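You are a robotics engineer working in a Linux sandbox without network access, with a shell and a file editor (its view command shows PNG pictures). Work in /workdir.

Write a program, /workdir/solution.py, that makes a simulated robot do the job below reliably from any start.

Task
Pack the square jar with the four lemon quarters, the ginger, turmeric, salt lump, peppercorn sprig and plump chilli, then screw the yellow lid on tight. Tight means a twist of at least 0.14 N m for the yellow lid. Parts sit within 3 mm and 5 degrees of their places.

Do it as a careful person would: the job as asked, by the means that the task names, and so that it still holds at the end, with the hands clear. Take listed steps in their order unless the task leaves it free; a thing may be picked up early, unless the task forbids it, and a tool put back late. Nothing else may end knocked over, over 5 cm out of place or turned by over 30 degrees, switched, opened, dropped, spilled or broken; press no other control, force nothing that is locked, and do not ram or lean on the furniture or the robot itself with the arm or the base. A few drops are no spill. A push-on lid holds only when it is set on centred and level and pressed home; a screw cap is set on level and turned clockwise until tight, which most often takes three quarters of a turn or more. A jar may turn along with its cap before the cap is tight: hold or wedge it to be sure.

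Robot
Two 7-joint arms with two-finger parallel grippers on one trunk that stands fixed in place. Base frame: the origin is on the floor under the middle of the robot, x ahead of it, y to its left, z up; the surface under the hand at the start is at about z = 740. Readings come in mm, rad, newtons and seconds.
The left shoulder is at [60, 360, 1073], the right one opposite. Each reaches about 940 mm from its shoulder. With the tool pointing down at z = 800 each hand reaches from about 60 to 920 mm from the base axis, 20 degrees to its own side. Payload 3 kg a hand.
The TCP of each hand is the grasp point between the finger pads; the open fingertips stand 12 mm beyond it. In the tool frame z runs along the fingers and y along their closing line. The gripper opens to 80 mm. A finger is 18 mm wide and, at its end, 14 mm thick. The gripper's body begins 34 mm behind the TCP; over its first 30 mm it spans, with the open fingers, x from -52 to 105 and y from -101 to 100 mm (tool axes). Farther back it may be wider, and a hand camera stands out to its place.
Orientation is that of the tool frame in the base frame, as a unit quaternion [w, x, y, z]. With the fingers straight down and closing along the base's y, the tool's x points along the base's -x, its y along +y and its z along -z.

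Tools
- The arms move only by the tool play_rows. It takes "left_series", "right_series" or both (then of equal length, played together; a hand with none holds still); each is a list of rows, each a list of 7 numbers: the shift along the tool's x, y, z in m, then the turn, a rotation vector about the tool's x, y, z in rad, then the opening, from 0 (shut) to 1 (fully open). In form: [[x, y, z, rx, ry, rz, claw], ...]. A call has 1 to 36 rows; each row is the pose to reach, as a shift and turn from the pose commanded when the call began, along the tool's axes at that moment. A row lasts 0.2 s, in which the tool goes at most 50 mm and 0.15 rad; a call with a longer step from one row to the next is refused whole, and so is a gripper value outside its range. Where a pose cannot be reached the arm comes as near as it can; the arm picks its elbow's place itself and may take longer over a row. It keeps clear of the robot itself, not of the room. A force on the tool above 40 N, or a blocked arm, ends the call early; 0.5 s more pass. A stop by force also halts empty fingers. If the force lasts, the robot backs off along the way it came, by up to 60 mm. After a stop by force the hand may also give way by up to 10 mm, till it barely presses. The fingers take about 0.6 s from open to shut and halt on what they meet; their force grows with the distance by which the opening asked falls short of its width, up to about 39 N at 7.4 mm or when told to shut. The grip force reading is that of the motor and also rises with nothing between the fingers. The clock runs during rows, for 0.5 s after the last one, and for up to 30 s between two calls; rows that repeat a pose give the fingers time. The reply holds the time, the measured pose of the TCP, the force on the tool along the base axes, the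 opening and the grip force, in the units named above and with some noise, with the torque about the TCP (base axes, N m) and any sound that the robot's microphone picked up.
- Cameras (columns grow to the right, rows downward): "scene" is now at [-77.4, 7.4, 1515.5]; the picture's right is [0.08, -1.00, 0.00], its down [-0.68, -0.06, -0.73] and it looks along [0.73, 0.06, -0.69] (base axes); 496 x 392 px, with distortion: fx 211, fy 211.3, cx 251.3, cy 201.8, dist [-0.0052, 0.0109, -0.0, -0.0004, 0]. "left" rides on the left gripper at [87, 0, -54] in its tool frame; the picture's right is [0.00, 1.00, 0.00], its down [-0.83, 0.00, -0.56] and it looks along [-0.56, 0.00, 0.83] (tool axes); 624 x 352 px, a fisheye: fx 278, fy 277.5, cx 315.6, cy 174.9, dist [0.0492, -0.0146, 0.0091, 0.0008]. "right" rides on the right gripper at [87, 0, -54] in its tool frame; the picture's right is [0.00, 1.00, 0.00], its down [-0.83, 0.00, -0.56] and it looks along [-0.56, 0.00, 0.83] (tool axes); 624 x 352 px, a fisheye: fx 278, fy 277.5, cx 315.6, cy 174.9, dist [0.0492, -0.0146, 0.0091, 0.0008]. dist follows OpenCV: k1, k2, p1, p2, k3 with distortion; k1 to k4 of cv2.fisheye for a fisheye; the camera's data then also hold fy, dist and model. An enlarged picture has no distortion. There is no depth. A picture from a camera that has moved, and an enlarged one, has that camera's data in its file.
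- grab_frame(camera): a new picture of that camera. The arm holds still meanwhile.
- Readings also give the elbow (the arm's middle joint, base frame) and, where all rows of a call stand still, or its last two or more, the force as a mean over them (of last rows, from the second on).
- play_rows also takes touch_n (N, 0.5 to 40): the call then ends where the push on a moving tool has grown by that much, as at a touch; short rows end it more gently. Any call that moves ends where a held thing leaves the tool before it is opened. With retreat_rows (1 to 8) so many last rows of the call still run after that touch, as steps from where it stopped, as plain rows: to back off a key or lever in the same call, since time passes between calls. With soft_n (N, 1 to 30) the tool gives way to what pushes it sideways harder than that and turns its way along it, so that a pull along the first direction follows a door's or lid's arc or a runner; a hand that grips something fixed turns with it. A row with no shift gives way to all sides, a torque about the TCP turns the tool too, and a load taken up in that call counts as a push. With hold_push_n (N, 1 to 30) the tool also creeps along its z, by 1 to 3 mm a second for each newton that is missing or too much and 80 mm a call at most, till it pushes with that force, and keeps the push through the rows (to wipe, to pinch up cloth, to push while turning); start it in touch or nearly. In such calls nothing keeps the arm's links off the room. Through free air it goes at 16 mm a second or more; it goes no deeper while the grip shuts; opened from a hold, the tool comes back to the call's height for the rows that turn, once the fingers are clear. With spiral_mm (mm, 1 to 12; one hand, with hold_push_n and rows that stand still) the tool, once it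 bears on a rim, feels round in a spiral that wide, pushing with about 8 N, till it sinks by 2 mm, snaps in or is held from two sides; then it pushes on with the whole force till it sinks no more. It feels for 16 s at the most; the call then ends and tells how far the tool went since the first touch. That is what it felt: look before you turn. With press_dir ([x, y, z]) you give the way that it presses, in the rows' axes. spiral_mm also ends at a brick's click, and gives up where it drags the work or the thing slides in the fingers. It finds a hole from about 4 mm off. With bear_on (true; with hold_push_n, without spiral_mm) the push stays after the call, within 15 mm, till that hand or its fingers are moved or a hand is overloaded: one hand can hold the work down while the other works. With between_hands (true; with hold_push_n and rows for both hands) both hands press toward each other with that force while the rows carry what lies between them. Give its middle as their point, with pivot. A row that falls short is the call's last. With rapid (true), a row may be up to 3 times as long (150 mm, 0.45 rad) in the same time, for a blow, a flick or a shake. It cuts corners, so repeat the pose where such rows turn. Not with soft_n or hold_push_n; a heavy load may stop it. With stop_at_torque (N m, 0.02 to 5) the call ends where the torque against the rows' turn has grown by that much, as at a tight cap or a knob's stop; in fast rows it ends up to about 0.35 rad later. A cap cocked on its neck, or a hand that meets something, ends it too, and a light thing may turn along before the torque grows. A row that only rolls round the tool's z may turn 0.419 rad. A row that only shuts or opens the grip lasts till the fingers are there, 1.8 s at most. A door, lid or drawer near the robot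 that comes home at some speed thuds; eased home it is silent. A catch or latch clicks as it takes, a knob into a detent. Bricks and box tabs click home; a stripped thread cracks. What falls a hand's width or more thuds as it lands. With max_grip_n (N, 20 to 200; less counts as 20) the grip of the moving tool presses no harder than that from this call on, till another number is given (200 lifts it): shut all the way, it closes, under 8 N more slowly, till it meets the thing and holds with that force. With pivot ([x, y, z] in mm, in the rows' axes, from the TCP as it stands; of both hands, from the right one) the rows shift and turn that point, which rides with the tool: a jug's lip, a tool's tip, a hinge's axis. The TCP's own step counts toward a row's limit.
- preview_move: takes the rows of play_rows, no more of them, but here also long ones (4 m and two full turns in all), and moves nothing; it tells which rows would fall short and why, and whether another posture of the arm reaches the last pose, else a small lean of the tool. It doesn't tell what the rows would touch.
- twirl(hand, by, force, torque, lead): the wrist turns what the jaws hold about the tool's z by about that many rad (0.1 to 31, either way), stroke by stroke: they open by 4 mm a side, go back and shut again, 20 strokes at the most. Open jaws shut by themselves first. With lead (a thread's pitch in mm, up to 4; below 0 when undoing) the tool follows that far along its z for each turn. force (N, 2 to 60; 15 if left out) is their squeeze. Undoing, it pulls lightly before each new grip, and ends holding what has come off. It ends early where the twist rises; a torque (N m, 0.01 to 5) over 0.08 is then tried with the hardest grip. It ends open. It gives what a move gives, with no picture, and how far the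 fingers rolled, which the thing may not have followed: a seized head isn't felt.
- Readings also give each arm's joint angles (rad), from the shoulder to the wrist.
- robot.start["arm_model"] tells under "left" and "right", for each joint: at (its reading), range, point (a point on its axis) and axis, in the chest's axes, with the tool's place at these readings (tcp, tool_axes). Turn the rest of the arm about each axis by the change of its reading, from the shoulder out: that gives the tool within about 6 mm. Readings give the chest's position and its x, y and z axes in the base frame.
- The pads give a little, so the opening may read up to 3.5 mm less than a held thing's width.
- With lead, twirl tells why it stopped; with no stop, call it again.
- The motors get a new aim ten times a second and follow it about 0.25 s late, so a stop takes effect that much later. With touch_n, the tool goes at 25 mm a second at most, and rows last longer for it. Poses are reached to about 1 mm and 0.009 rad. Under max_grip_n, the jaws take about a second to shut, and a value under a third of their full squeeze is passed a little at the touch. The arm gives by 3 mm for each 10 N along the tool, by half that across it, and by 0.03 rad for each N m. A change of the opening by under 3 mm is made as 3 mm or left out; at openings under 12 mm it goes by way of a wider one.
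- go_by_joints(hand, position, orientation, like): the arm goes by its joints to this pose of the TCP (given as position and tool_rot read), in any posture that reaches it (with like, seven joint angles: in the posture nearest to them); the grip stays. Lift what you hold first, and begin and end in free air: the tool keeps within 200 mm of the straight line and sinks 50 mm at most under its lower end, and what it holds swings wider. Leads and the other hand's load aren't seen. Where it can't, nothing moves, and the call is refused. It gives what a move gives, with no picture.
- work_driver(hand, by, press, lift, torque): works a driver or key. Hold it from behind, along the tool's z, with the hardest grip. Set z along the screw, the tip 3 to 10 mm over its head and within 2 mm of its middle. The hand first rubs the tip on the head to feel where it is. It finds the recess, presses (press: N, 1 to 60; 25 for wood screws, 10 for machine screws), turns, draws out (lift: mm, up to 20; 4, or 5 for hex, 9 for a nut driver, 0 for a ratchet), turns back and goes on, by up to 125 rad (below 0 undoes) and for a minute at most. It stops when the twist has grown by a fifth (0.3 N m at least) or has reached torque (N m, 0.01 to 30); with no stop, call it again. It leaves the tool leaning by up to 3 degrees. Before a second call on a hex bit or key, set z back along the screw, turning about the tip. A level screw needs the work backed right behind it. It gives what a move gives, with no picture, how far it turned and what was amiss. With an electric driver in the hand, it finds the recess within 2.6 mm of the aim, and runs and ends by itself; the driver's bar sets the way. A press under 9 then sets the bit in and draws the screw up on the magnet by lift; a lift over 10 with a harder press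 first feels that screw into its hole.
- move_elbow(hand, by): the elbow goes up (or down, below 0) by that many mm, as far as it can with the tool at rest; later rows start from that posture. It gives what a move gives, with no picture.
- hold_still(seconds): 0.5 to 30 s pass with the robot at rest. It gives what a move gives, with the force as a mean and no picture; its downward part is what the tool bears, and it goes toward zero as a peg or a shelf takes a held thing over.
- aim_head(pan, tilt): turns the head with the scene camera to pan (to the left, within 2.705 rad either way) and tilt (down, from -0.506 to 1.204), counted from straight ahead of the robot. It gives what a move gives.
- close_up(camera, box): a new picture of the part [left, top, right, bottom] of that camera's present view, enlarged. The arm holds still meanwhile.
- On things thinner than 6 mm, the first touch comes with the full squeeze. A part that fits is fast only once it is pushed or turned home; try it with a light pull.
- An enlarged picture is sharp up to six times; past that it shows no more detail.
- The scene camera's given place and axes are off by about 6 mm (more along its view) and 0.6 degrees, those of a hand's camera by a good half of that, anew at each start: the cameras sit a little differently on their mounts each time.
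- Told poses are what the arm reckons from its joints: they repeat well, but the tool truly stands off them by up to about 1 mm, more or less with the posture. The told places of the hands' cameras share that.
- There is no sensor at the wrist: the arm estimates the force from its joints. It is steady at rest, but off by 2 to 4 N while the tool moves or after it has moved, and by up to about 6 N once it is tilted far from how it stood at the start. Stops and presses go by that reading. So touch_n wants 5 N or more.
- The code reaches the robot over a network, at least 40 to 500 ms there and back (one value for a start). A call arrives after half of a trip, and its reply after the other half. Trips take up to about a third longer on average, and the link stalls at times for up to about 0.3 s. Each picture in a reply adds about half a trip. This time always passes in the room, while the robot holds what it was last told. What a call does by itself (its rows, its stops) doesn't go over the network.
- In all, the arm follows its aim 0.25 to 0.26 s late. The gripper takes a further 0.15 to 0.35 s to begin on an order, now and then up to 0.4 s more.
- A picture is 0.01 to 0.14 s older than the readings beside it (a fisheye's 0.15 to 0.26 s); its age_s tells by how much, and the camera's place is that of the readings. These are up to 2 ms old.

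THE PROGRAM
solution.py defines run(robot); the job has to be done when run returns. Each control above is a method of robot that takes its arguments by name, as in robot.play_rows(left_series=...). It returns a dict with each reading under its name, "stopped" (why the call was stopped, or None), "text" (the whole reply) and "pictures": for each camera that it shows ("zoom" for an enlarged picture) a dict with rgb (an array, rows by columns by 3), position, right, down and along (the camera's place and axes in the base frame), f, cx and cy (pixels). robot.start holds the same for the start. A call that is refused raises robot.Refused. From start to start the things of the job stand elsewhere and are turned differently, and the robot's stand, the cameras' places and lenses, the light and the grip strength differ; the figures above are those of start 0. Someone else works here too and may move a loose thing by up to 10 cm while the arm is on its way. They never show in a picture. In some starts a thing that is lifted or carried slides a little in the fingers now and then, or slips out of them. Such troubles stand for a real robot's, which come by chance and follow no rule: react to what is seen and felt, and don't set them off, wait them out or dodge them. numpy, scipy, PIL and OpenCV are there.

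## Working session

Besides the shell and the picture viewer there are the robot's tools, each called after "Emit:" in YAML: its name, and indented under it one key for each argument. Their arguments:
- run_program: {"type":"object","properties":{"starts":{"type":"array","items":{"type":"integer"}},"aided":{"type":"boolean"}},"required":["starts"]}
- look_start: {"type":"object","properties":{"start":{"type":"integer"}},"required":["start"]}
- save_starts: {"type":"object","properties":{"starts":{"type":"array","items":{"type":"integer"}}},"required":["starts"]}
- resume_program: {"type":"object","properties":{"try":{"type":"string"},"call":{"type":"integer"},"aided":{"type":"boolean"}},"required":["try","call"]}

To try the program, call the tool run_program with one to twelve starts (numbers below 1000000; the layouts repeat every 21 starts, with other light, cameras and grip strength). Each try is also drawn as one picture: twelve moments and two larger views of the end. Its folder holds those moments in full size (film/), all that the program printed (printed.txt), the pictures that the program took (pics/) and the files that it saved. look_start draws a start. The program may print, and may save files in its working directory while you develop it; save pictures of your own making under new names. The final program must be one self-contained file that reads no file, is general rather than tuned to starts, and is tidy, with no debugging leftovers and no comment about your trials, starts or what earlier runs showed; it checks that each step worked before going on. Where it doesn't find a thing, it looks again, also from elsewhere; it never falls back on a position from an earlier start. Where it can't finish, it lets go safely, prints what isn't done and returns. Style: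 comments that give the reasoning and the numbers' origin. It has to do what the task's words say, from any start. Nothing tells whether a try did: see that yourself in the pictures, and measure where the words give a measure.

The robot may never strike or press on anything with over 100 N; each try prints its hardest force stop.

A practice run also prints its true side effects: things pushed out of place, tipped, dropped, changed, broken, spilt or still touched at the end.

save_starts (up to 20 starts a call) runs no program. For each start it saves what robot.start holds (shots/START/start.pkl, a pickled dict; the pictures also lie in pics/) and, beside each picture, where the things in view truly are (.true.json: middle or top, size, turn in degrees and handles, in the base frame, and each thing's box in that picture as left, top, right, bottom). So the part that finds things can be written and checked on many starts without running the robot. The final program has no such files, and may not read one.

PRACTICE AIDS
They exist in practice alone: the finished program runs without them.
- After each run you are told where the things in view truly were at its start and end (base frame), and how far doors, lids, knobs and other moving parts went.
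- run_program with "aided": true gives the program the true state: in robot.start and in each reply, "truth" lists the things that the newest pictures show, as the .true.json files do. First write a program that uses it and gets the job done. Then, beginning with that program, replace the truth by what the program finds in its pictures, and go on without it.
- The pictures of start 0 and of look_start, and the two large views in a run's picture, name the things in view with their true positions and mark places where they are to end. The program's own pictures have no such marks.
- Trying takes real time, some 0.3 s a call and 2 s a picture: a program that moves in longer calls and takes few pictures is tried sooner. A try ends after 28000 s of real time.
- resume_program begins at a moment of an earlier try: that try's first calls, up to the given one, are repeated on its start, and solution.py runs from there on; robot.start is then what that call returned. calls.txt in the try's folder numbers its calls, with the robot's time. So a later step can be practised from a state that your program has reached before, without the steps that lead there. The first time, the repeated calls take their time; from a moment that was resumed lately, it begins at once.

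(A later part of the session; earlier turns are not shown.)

```bash
cd /workdir; cut -c1-230 runs/016_start0/out.txt
```

```text
       calibrate (array([ 89.2,   3. , -52.7]), array([-0.1,  0.1, -0.1])) (array([ 88.3,  -2.3, -55.4]), array([-0.3,  0.2, -0.2]))
       survey #8  jar 0.5/2 | lid 0.4 | tur 2.3 | gin 2.4 | lem 4.4 | pep 1.3 | chi 1.0 | sal 1.9 | lem 3.6 | lem 3.9 | lem 3.6 boards ['0.08', '0.05'] jar 0.39
[49] #8 fetch lemon [672.2 327.8] left facing 165 lean 30 cost 0.1
       confirm lem 3.1 doubt 0.59 
       fetch width 14.9 14.9
       confirm jar 0.6/-1 doubt 0.38 
       survey #12  jar 1.0/2 | lid 0.9 | tur 1.7 | gin 3.1 | sal 3.5 | lem 2.7 | lem 3.2 | lem 4.3 | chi 2.4 | pep 2.0 boards ['0.08', '0.05'] jar 0.40
[103] #12 fetch lemon [718.4 390.6] left facing 138 lean 30 cost 0.1
       confirm lem 3.7 doubt 0.60 
       fetch width 14.9 14.9
       confirm jar 0.7/-1 doubt 0.51 
       survey #16  jar 1.4/2 | lid 1.1 | tur 1.4 | gin 2.8 | sal 4.1 | lem 3.3 | lem 4.3 | chi 2.8 | pep 2.1 boards ['0.07', '0.05'] jar 0.38
[152] #16 fetch lemon [751.5 276.2] left facing 300 lean 30 cost 0.8
       confirm lem 4.4 doubt 0.80 
       fetch width 15.1 14.9
       confirm jar 0.1/-1 doubt 0.50 
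       survey #20  jar 1.1/2 | lid 1.0 | tur 2.3 | gin 2.2 | sal 3.1 | lem 4.0 | chi 2.2 | pep 0.9 boards ['0.08', '0.05'] jar 0.39
[201] #20 fetch lemon [795.9 336.4] left facing -10 lean 30 cost 0.7
       confirm lem 4.0 doubt 0.45 
       fetch width 14.9 14.6
       confirm jar 0.3/-1 doubt 0.38 
       survey #24  jar 0.7/2 | lid 1.0 | tur 2.6 | gin 2.2 | sal 3.7 | chi 1.5 | pep 1.2 boards ['0.08', '0.04'] jar 0.38
[255] #24 fetch ginger [746.2  -4.1] right facing -346 lean 40 cost 2.1
       confirm gin 2.0 doubt 0.26 
       fetch width 22.1 22.1
       confirm jar 0.9/-1 doubt 0.37 
       survey #28  jar 1.7/2 | lid 1.5 | tur 2.5 | sal 3.0 | chi 1.8 | pep 1.1 | sal 214.5 !!![ 961.  -202.2] boards ['0.10', '0.05'] jar 0.46
[309] #28 fetch turmeric [739.6 -92.5] right facing -356 lean 30 cost 0.9
       confirm tur 3.1 doubt 0.32 
       fetch width 14.2 14.2
       confirm jar 1.0/-1 doubt 0.38 
       survey #32  jar 1.4/2 | lid 0.5 | sal 3.1 | chi 2.4 | pep 1.4 boards ['0.08', '0.06'] jar 0.39
[361] #32 fetch salt [805.8 -53.4] right facing -16 lean 10 cost 1.1
       confirm sal 1.6 doubt 0.55 
       fetch width 23.3 23.3
       confirm jar 0.7/-1 doubt 0.37 
       survey #36  jar 1.1/2 | lid 0.4 | chi 2.1 | pep 1.4 boards ['0.07', '0.05'] jar 0.38
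[413] #36 fetch peppercorn [866.8 -16.4] right facing -357 lean 40 cost 1.8
       confirm pep 1.7 doubt 0.36 
       fetch width 13.2 13.2
       confirm jar 1.3/-1 doubt 0.40 
       survey #40  jar 1.2/2 | lid 0.7 | chi 2.1 boards ['0.08', '0.05'] jar 0.39
[470] #40 fetch chilli [ 856.2 -112. ] right facing -8 lean 30 cost 0.8
       confirm chi 0.2 doubt 0.34 
       fetch width 13.7 13.7
       confirm jar 0.4/-1 doubt 0.38 
       survey #46  jar 0.8/2 | lid 0.7 boards ['0.08', '0.05'] jar 0.44
[546] #46 fetch lid [636.5 146.5] left facing 210 lean 0 cost 0.0
       confirm lid 1.1 doubt 0.05 
       fetch width 57.6 57.6
held lid [ 0.4  0.  -1.6] -2.2992947020808563
       confirm jar 0.4/-1 doubt 0.28 
   [588] play_rows ['slide', 'set_lid', 'step'] stopped in row 21 (left hand): the force on the tool changed by as much as was asked; the commanded pose now lies on the row's line, as far along as the tool got []
lid set True [ 0.3 -0.6  0.1] [ 0.9  1.3 -0.3]
   [595] moved yellow lid [752.0, 125.0, 957.0] -> [753.0, 124.0, 867.0] yaw -103.0 -103.0 tilt 0
       survey #51 capped jar 1.8/2 boards ['0.08', '0.05'] jar 0.00
[599] #51 screw
       confirm lid 0.6 doubt 0.29 
       confirm lid 0.5 doubt 0.12 
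   turned 10 twist -0.02 False [752.7 125.1 871.9] [-1.6  0.9  0.1] 57.6
   turned 20 twist -0.15 False [752.7 125.1 871.8] [-0.3  0.6  0.2] 57.6
   turned 30 twist -0.11 False [752.9 125.2 871.7] [-0.9 -0.8  1.5] 57.6
   turned 40 twist -0.01 False [753.  125.2 871.6] [-1.2  0.5  2.8] 57.6
   turned 50 twist 0.03 False [753.  125.2 871.5] [-0.3  0.5 -0.5] 57.6
   turned 60 twist -0.08 False [753.1 125.1 871.4] [ 1.1 -0.3  0. ] 57.6
   turned 70 twist 0.01 False [753.2 125.1 871.3] [-1.2  1.4 -0.3] 57.6
   turned 80 twist 0.00 False [753.4 125.1 871.1] [-1.4  3.3  1.1] 57.6
   turned 90 twist -0.09 False [752.9 124.8 872.1] [-1.6  2.2  1.2] 57.6
   turned 100 twist -0.14 False [753.  124.5 872. ] [-1.4  1.9  1.9] 57.6
   turned 110 twist -0.03 False [753.  124.8 871.8] [-0.8  1.2  0.4] 57.6
   turned 120 twist -0.08 False [753.  124.8 871.7] [-1.7  1.7  0. ] 57.6
   turned 130 twist -0.12 False [752.9 124.8 871.7] [-0.2  1.2 -1.1] 57.6
   turned 140 twist -0.21 False [752.9 124.5 871.6] [ 0.1  2.  -1.4] 57.6
   turned 150 twist -0.10 False [752.8 124.6 872.2] [-0.6  1.  -1.4] 57.6
   turned 160 twist -0.14 False [753.  124.  871.6] [1.  3.2 0.1] 57.6
   turned 170 twist 0.03 False [752.8 124.8 871.7] [-0.8  0.6  0.7] 58.1
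   turned 180 twist 0.06 False [752.8 124.8 871.6] [-0.7  2.3  0.4] 58.1
   turned 190 twist 0.02 False [752.9 124.8 871.5] [0.1 3.5 2.3] 58.1
   turned 200 twist 0.01 False [752.9 124.8 871.4] [-1.1  1.5  0.3] 58.1
   turned 210 twist 0.07 False [752.9 124.8 871.3] [-1.7 -0.6  0. ] 58.1
   turned 220 twist 0.02 False [753.  124.8 871.2] [0.5 1.  1. ] 58.1
   turned 230 twist 0.13 False [753.  124.8 871.2] [ 0.4 -0.4 -1. ] 58.1
   turned 240 twist 0.04 False [752.9 125.  871.1] [ 0.9 -0.2 -2.4] 58.1
   turned 250 twist 0.03 False [752.8 124.6 872.3] [-1.5  0.6  0.2] 58.1
   turned 260 twist 0.06 False [752.7 124.6 872.2] [1.4 2.6 1.5] 58.1
   turned 270 twist 0.03 False [752.8 124.7 872.1] [-1.5  0.7  1.3] 58.1
   turned 280 twist 0.06 False [752.6 124.7 872. ] [-0.2  0.3  0.7] 58.1
   turned 290 twist -0.03 False [752.8 124.7 871.9] [-2.   2.1 -0.1] 58.1
   turned 300 twist 0.09 False [752.7 124.7 871.8] [-1.9  2.4 -0.4] 58.1
   turned 310 twist 0.04 False [752.8 124.7 871.7] [-0.7  0.2  0. ] 58.1
   turned 320 twist 0.00 False [752.7 124.7 871.6] [-1.   1.4  1.5] 58.1
   turned 330 twist -0.03 False [753.1 124.5 872.8] [-1.4 -0.3  0.1] 58.1
   turned 340 twist -0.08 False [753.  124.5 872.7] [-1.2  0.6  0.3] 58.1
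   turned 350 twist 0.21 False [753.  124.5 872.6] [-1.2  2.4  0.3] 58.1
   turned 360 twist 0.16 False [753.2 124.5 872.5] [-1.   1.2 -1.6] 58.1
   turned 370 twist 0.40 False [753.2 123.3 872.6] [-0.2 -0.4  0.2] 57.6
   [760] play_rows ['stroke', 'screw', 'g'] stopped in row 3 (left hand): the torque grew by the amount asked; the commanded pose is now the measured one []
   turned 380 twist -0.19 True [752.8 125.2 872.1] [-1.7  0.9  0.3] 57.4
   [778] moved yellow lid [753.0, 124.0, 867.0] -> [753.0, 125.0, 863.0] yaw -103.0 -103.0 tilt 0
       survey #55 capped jar 2.2/2 boards ['0.09', '0.05'] jar 0.00
end 791.5 cpu 60 [('rock s', 785.0), ('pepper', 787.0), ('plump ', 785.0), ('lemon ', 754.0), ('lemon ', 754.0), ('ginger', 775.0), ('turmer', 766.0)]
```

View /workdir/runs/016_start0/film.png

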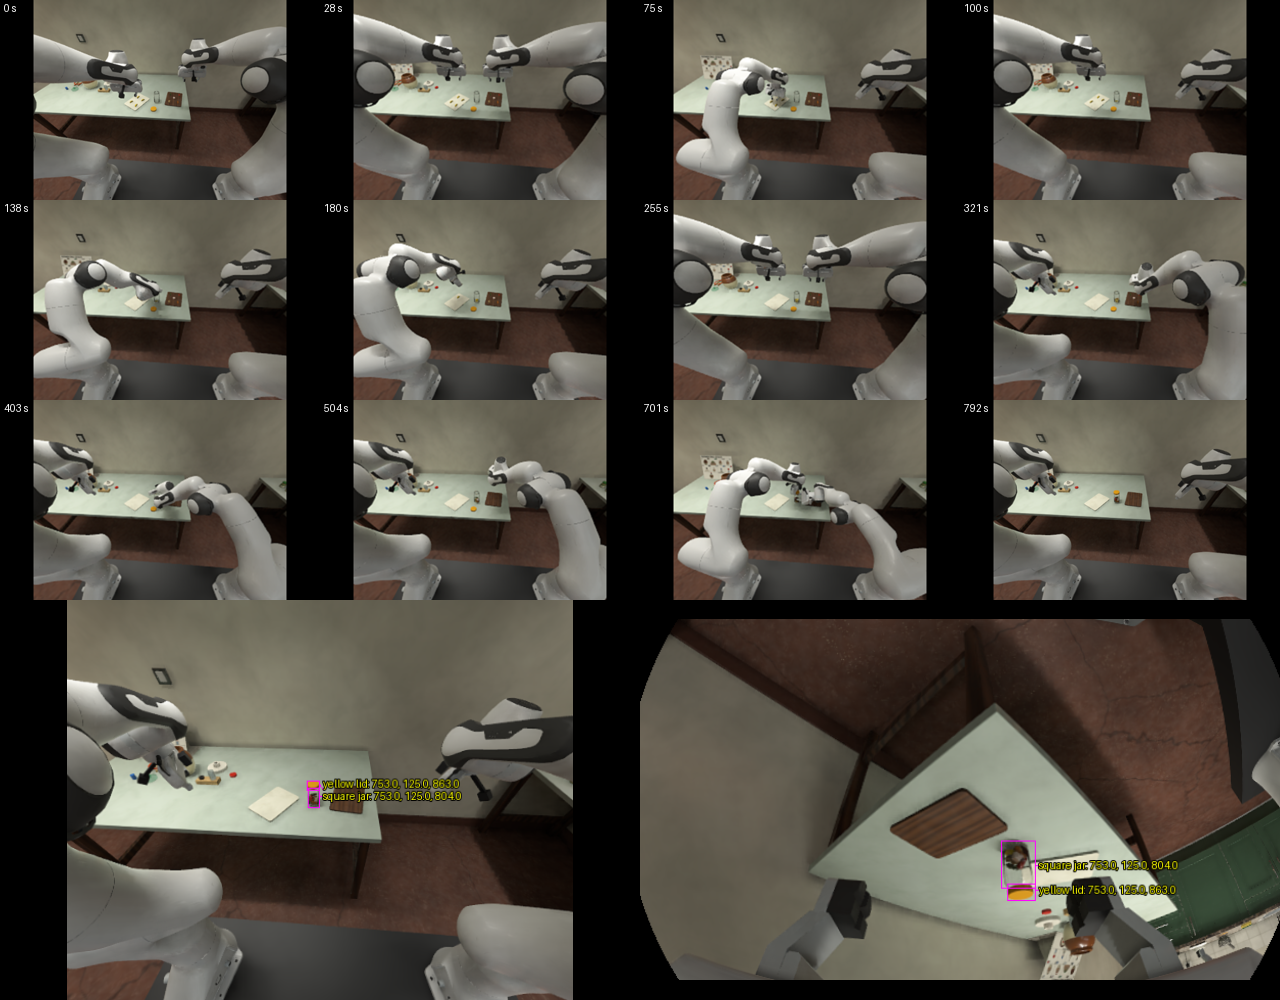

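Emit:
run_program:
  starts: [6,9,10,12,13,14,15,17,18,19,20,22]
  aided: true

```text
start 6: the program ran to its end; ended at 731 s after 332 calls; force stops 0; side effects: none; picture: runs/017_start6/film.png
truly, at the start (base frame, mm): square jar middle [795.0, 125.0, 804.0], turned -102.0 degrees; lemon quarter middle [679.0, 351.0, 759.0], turned -42.0 degrees; lemon quarter middle [689.0, 271.0, 759.0], turned -17.0 degrees; lemon quarter middle [774.0, 368.0, 759.0], turned -25.0 degrees; lemon quarter middle [784.0, 293.0, 759.0], turned -50.0 degrees; ginger knob middle [688.0, -28.0, 759.0], turned -55.0 degrees; turmeric finger middle [686.0, -112.0, 758.0], turned -40.0 degrees; rock salt lump middle [749.0, -75.0, 759.0], turned -130.0 degrees; peppercorn sprig middle [811.0, -34.0, 757.0], turned -45.0 degrees; plump chilli middle [805.0, -131.0, 757.0], turned -47.0 degrees; yellow lid middle [663.0, 93.0, 748.0], turned -96.0 degrees; lemon board middle [732.0, 327.0, 745.0], turned -77.0 degrees; spice board middle [750.0, -74.0, 745.0], turned -95.0 degrees
truly, at the end (base frame, mm): square jar middle [773.0, 123.0, 804.0], turned -104.0 degrees; yellow lid middle [773.0, 123.0, 863.0], turned -82.0 degrees

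start 9: the program ran to its end; ended at 685 s after 315 calls; force stops 0; side effects: none; picture: runs/017_start9/film.png
truly, at the start (base frame, mm): square jar middle [776.0, 99.0, 804.0], turned -121.0 degrees; lemon quarter middle [678.0, 374.0, 759.0], turned -66.0 degrees; lemon quarter middle [655.0, 297.0, 759.0], turned -41.0 degrees; lemon quarter middle [772.0, 351.0, 759.0], turned -49.0 degrees; lemon quarter middle [751.0, 278.0, 759.0], turned -74.0 degrees; ginger knob middle [739.0, -36.0, 759.0], turned -50.0 degrees; turmeric finger middle [744.0, -120.0, 758.0], turned -35.0 degrees; rock salt lump middle [804.0, -78.0, 759.0], turned -125.0 degrees; peppercorn sprig middle [862.0, -31.0, 757.0], turned -40.0 degrees; plump chilli middle [864.0, -128.0, 757.0], turned -42.0 degrees; yellow lid middle [652.0, 173.0, 748.0], turned -93.0 degrees; spice board middle [804.0, -77.0, 745.0], turned -90.0 degrees; lemon board middle [716.0, 330.0, 745.0], turned -101.0 degrees
truly, at the end (base frame, mm): square jar middle [776.0, 101.0, 804.0], turned -121.0 degrees; yellow lid middle [776.0, 101.0, 863.0], turned -107.0 degrees

start 10: the program ran to its end; ended at 659 s after 304 calls; force stops 0; side effects: none; picture: runs/017_start10/film.png
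truly, at the start (base frame, mm): square jar middle [769.0, 114.0, 804.0], turned -79.0 degrees; lemon quarter middle [768.0, 328.0, 759.0], turned -62.0 degrees; lemon quarter middle [750.0, 249.0, 759.0], turned -37.0 degrees; lemon quarter middle [863.0, 311.0, 759.0], turned -45.0 degrees; lemon quarter middle [847.0, 238.0, 759.0], turned -70.0 degrees; ginger knob middle [654.0, 0.0, 759.0], turned -47.0 degrees; turmeric finger middle [664.0, -83.0, 758.0], turned -32.0 degrees; rock salt lump middle [721.0, -39.0, 759.0], turned -122.0 degrees; peppercorn sprig middle [778.0, 10.0, 757.0], turned -37.0 degrees; plump chilli middle [784.0, -86.0, 757.0], turned -40.0 degrees; yellow lid middle [646.0, 114.0, 748.0], turned -84.0 degrees; spice board middle [722.0, -38.0, 745.0], turned -87.0 degrees
truly, at the end (base frame, mm): square jar middle [767.0, 112.0, 804.0], turned -82.0 degrees; yellow lid middle [767.0, 112.0, 863.0], turned -71.0 degrees

start 12: the program ran to its end; ended at 735 s after 344 calls; force stops 0; side effects: none; picture: runs/017_start12/film.png
truly, at the start (base frame, mm): square jar middle [804.0, 135.0, 804.0], turned -114.0 degrees; lemon quarter middle [696.0, 382.0, 759.0], turned -77.0 degrees; lemon quarter middle [659.0, 311.0, 759.0], turned -52.0 degrees; lemon quarter middle [784.0, 341.0, 759.0], turned -60.0 degrees; lemon quarter middle [748.0, 274.0, 759.0], turned -85.0 degrees; ginger knob middle [634.0, -8.0, 759.0], turned -63.0 degrees; turmeric finger middle [620.0, -90.0, 758.0], turned -48.0 degrees; rock salt lump middle [687.0, -64.0, 759.0], turned -138.0 degrees; peppercorn sprig middle [755.0, -32.0, 757.0], turned -53.0 degrees; plump chilli middle [734.0, -127.0, 757.0],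 turned -56.0 degrees; yellow lid middle [698.0, 154.0, 748.0], turned -84.0 degrees; spice board middle [688.0, -63.0, 745.0], turned -103.0 degrees; lemon board middle [725.0, 332.0, 745.0], turned -112.0 degrees
truly, at the end (base frame, mm): square jar middle [793.0, 133.0, 804.0], turned -114.0 degrees; yellow lid middle [793.0, 133.0, 863.0], turned -70.0 degrees

start 13: the program ran to its end; ended at 715 s after 320 calls; force stops 0; side effects: none; picture: runs/017_start13/film.png
truly, at the start (base frame, mm): square jar middle [742.0, 93.0, 804.0], turned -86.0 degrees; lemon quarter middle [755.0, 367.0, 759.0], turned -93.0 degrees; lemon quarter middle [700.0, 309.0, 759.0], turned -68.0 degrees; lemon quarter middle [828.0, 304.0, 759.0], turned -76.0 degrees; lemon quarter middle [777.0, 249.0, 759.0], turned -101.0 degrees; ginger knob middle [655.0, -19.0, 759.0], turned -58.0 degrees; turmeric finger middle [649.0, -103.0, 758.0], turned -43.0 degrees; rock salt lump middle [714.0, -70.0, 759.0], turned -133.0 degrees; peppercorn sprig middle [778.0, -32.0, 757.0], turned -48.0 degrees; plump chilli middle [767.0, -128.0, 757.0], turned -50.0 degrees; yellow lid middle [618.0, 95.0, 748.0], turned -67.0 degrees; spice board middle [715.0, -69.0, 745.0], turned -98.0 degrees; lemon board middle [770.0, 311.0, 745.0], turned -128.0 degrees
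truly, at the end (base frame, mm): square jar middle [758.0, 97.0, 804.0], turned -86.0 degrees; yellow lid middle [758.0, 97.0, 863.0], turned -67.0 degrees

start 14: the program ran to its end; ended at 693 s after 326 calls; force stops 0; side effects: none; picture: runs/017_start14/film.png
truly, at the start (base frame, mm): square jar middle [798.0, 123.0, 804.0], turned -94.0 degrees; lemon quarter middle [653.0, 343.0, 759.0], turned -32.0 degrees; lemon quarter middle [677.0, 266.0, 759.0], turned -7.0 degrees; lemon quarter middle [744.0, 376.0, 759.0], turned -15.0 degrees; lemon quarter middle [766.0, 304.0, 759.0], turned -40.0 degrees; ginger knob middle [637.0, -19.0, 759.0], turned -38.0 degrees; turmeric finger middle [659.0, -100.0, 758.0], turned -23.0 degrees; rock salt lump middle [709.0, -46.0, 759.0], turned -113.0 degrees; peppercorn sprig middle [757.0, 11.0, 757.0], turned -28.0 degrees; plump chilli middle [778.0, -83.0, 757.0], turned -31.0 degrees; yellow lid middle [636.0, 156.0, 748.0], turned -93.0 degrees; lemon board middle [709.0, 328.0, 745.0], turned -67.0 degrees; spice board middle [709.0, -45.0, 745.0], turned -78.0 degrees
truly, at the end (base frame, mm): square jar middle [798.0, 122.0, 804.0], turned -97.0 degrees; yellow lid middle [798.0, 122.0, 863.0], turned -110.0 degrees; lemon board middle [709.0, 328.0, 745.0], turned -67.0 degrees

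start 15: the program ran to its end; ended at 706 s after 343 calls; force stops 0; side effects: pj turmeric broken; pj pepper broken; picture: runs/017_start15/film.png
truly, at the start (base frame, mm): square jar middle [807.0, 104.0, 804.0], turned -102.0 degrees; lemon quarter middle [739.0, 351.0, 759.0], turned -42.0 degrees; lemon quarter middle [749.0, 271.0, 759.0], turned -17.0 degrees; lemon quarter middle [834.0, 367.0, 759.0], turned -25.0 degrees; lemon quarter middle [844.0, 292.0, 759.0], turned -50.0 degrees; ginger knob middle [719.0, 0.0, 759.0], turned -63.0 degrees; turmeric finger middle [706.0, -82.0, 758.0], turned -48.0 degrees; rock salt lump middle [773.0, -55.0, 759.0], turned -138.0 degrees; peppercorn sprig middle [840.0, -22.0, 757.0], turned -53.0 degrees; plump chilli middle [821.0, -117.0, 757.0], turned -55.0 degrees; yellow lid middle [705.0, 124.0, 748.0], turned -129.0 degrees; spice board middle [774.0, -54.0, 745.0], turned -103.0 degrees
truly, at the end (base frame, mm): square jar middle [808.0, 102.0, 804.0], turned -103.0 degrees; yellow lid middle [808.0, 102.0, 863.0], turned -145.0 degrees

start 17: the program ran to its end; ended at 721 s after 333 calls; force stops 0; side effects: none; picture: runs/017_start17/film.png
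truly, at the start (base frame, mm): square jar middle [777.0, 89.0, 804.0], turned -80.0 degrees; lemon quarter middle [734.0, 295.0, 759.0], turned -18.0 degrees; lemon quarter middle [776.0, 226.0, 759.0], turned 7.0 degrees; lemon quarter middle [814.0, 349.0, 759.0], turned -1.0 degrees; lemon quarter middle [854.0, 285.0, 759.0], turned -26.0 degrees; ginger knob middle [731.0, -25.0, 759.0], turned -48.0 degrees; turmeric finger middle [740.0, -109.0, 758.0], turned -33.0 degrees; rock salt lump middle [798.0, -65.0, 759.0], turned -123.0 degrees; peppercorn sprig middle [855.0, -16.0, 757.0], turned -38.0 degrees; plump chilli middle [860.0, -113.0, 757.0], turned -40.0 degrees; yellow lid middle [644.0, 94.0, 748.0], turned -78.0 degrees; lemon board middle [792.0, 294.0, 745.0], turned -53.0 degrees; spice board middle [798.0, -63.0, 745.0], turned -88.0 degrees
truly, at the end (base frame, mm): square jar middle [780.0, 108.0, 804.0], turned -82.0 degrees; yellow lid middle [780.0, 108.0, 863.0], turned -64.0 degrees

start 18: the program ran to its end; ended at 658 s after 310 calls; force stops 0; side effects: none; picture: runs/017_start18/film.png
truly, at the start (base frame, mm): square jar middle [794.0, 133.0, 804.0], turned -79.0 degrees; lemon quarter middle [649.0, 337.0, 759.0], turned -26.0 degrees; lemon quarter middle [681.0, 263.0, 759.0], turned -1.0 degrees; lemon quarter middle [735.0, 380.0, 759.0], turned -9.0 degrees; lemon quarter middle [766.0, 311.0, 759.0], turned -34.0 degrees; ginger knob middle [726.0, 0.0, 759.0], turned -68.0 degrees; turmeric finger middle [706.0, -81.0, 758.0], turned -53.0 degrees; rock salt lump middle [775.0, -60.0, 759.0], turned -143.0 degrees; peppercorn sprig middle [845.0, -33.0, 757.0], turned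 -58.0 degrees; plump chilli middle [818.0, -126.0, 757.0], turned -60.0 degrees; yellow lid middle [679.0, 147.0, 748.0], turned -82.0 degrees; spice board middle [776.0, -59.0, 745.0], turned -108.0 degrees; lemon board middle [706.0, 329.0, 745.0], turned -61.0 degrees
truly, at the end (base frame, mm): square jar middle [794.0, 132.0, 804.0], turned -79.0 degrees; yellow lid middle [794.0, 132.0, 863.0], turned -79.0 degrees; lemon board middle [706.0, 329.0, 745.0], turned -61.0 degrees

start 19: the program ran to its end; ended at 796 s after 368 calls; force stops 0; side effects: none; picture: runs/017_start19/film.png
truly, at the start (base frame, mm): square jar middle [801.0, 110.0, 804.0], turned -90.0 degrees; lemon quarter middle [717.0, 290.0, 759.0], turned -55.0 degrees; lemon quarter middle [709.0, 210.0, 759.0], turned -30.0 degrees; lemon quarter middle [813.0, 285.0, 759.0], turned -38.0 degrees; lemon quarter middle [806.0, 211.0, 759.0], turned -63.0 degrees; ginger knob middle [715.0, 1.0, 759.0], turned -56.0 degrees; turmeric finger middle [712.0, -83.0, 758.0], turned -41.0 degrees; rock salt lump middle [775.0, -47.0, 759.0], turned -131.0 degrees; peppercorn sprig middle [838.0, -7.0, 757.0], turned -46.0 degrees; plump chilli middle [830.0, -104.0, 757.0], turned -48.0 degrees; yellow lid middle [696.0, 116.0, 748.0], turned -82.0 degrees; lemon board middle [763.0, 255.0, 745.0], turned -90.0 degrees
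truly, at the end (base frame, mm): square jar middle [807.0, 113.0, 804.0], turned -91.0 degrees; yellow lid middle [807.0, 113.0, 863.0], turned -84.0 degrees

start 20: the program ran to its end; ended at 690 s after 304 calls; force stops 0; side effects: none; picture: runs/017_start20/film.png
truly, at the start (base frame, mm): square jar middle [745.0, 89.0, 804.0], turned -86.0 degrees; lemon quarter middle [746.0, 382.0, 759.0], turned -80.0 degrees; lemon quarter middle [705.0, 313.0, 759.0], turned -55.0 degrees; lemon quarter middle [831.0, 337.0, 759.0], turned -63.0 degrees; lemon quarter middle [793.0, 272.0, 759.0], turned -88.0 degrees; ginger knob middle [639.0, -48.0, 759.0], turned -45.0 degrees; turmeric finger middle [652.0, -131.0, 758.0], turned -30.0 degrees; rock salt lump middle [707.0, -84.0, 759.0], turned -120.0 degrees; peppercorn sprig middle [761.0, -32.0, 757.0], turned -35.0 degrees; plump chilli middle [772.0, -128.0, 757.0], turned -37.0 degrees; yellow lid middle [632.0, 129.0, 748.0], turned -110.0 degrees; spice board middle [708.0, -83.0, 745.0], turned -85.0 degrees
truly, at the end (base frame, mm): square jar middle [747.0, 90.0, 804.0], turned -86.0 degrees; yellow lid middle [747.0, 90.0, 863.0], turned -108.0 degrees

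start 22: the program ran to its end; ended at 766 s after 350 calls; force stops 0; side effects: none; picture: runs/017_start22/film.png
truly, at the start (base frame, mm): square jar middle [808.0, 74.0, 804.0], turned -70.0 degrees; lemon quarter middle [720.0, 379.0, 759.0], turned -73.0 degrees; lemon quarter middle [688.0, 305.0, 759.0], turned -48.0 degrees; lemon quarter middle [810.0, 345.0, 759.0], turned -56.0 degrees; lemon quarter middle [781.0, 275.0, 759.0], turned -81.0 degrees; ginger knob middle [752.0, -40.0, 759.0], turned -50.0 degrees; turmeric finger middle [757.0, -123.0, 758.0], turned -35.0 degrees; rock salt lump middle [817.0, -82.0, 759.0], turned -125.0 degrees; peppercorn sprig middle [876.0, -36.0, 757.0], turned -40.0 degrees; plump chilli middle [877.0, -133.0, 757.0], turned -43.0 degrees; yellow lid middle [647.0, 57.0, 748.0], turned -63.0 degrees; lemon board middle [753.0, 331.0, 745.0], turned -108.0 degrees
truly, at the end (base frame, mm): square jar middle [804.0, 95.0, 804.0], turned -72.0 degrees; yellow lid middle [804.0, 95.0, 863.0], turned -65.0 degrees
```

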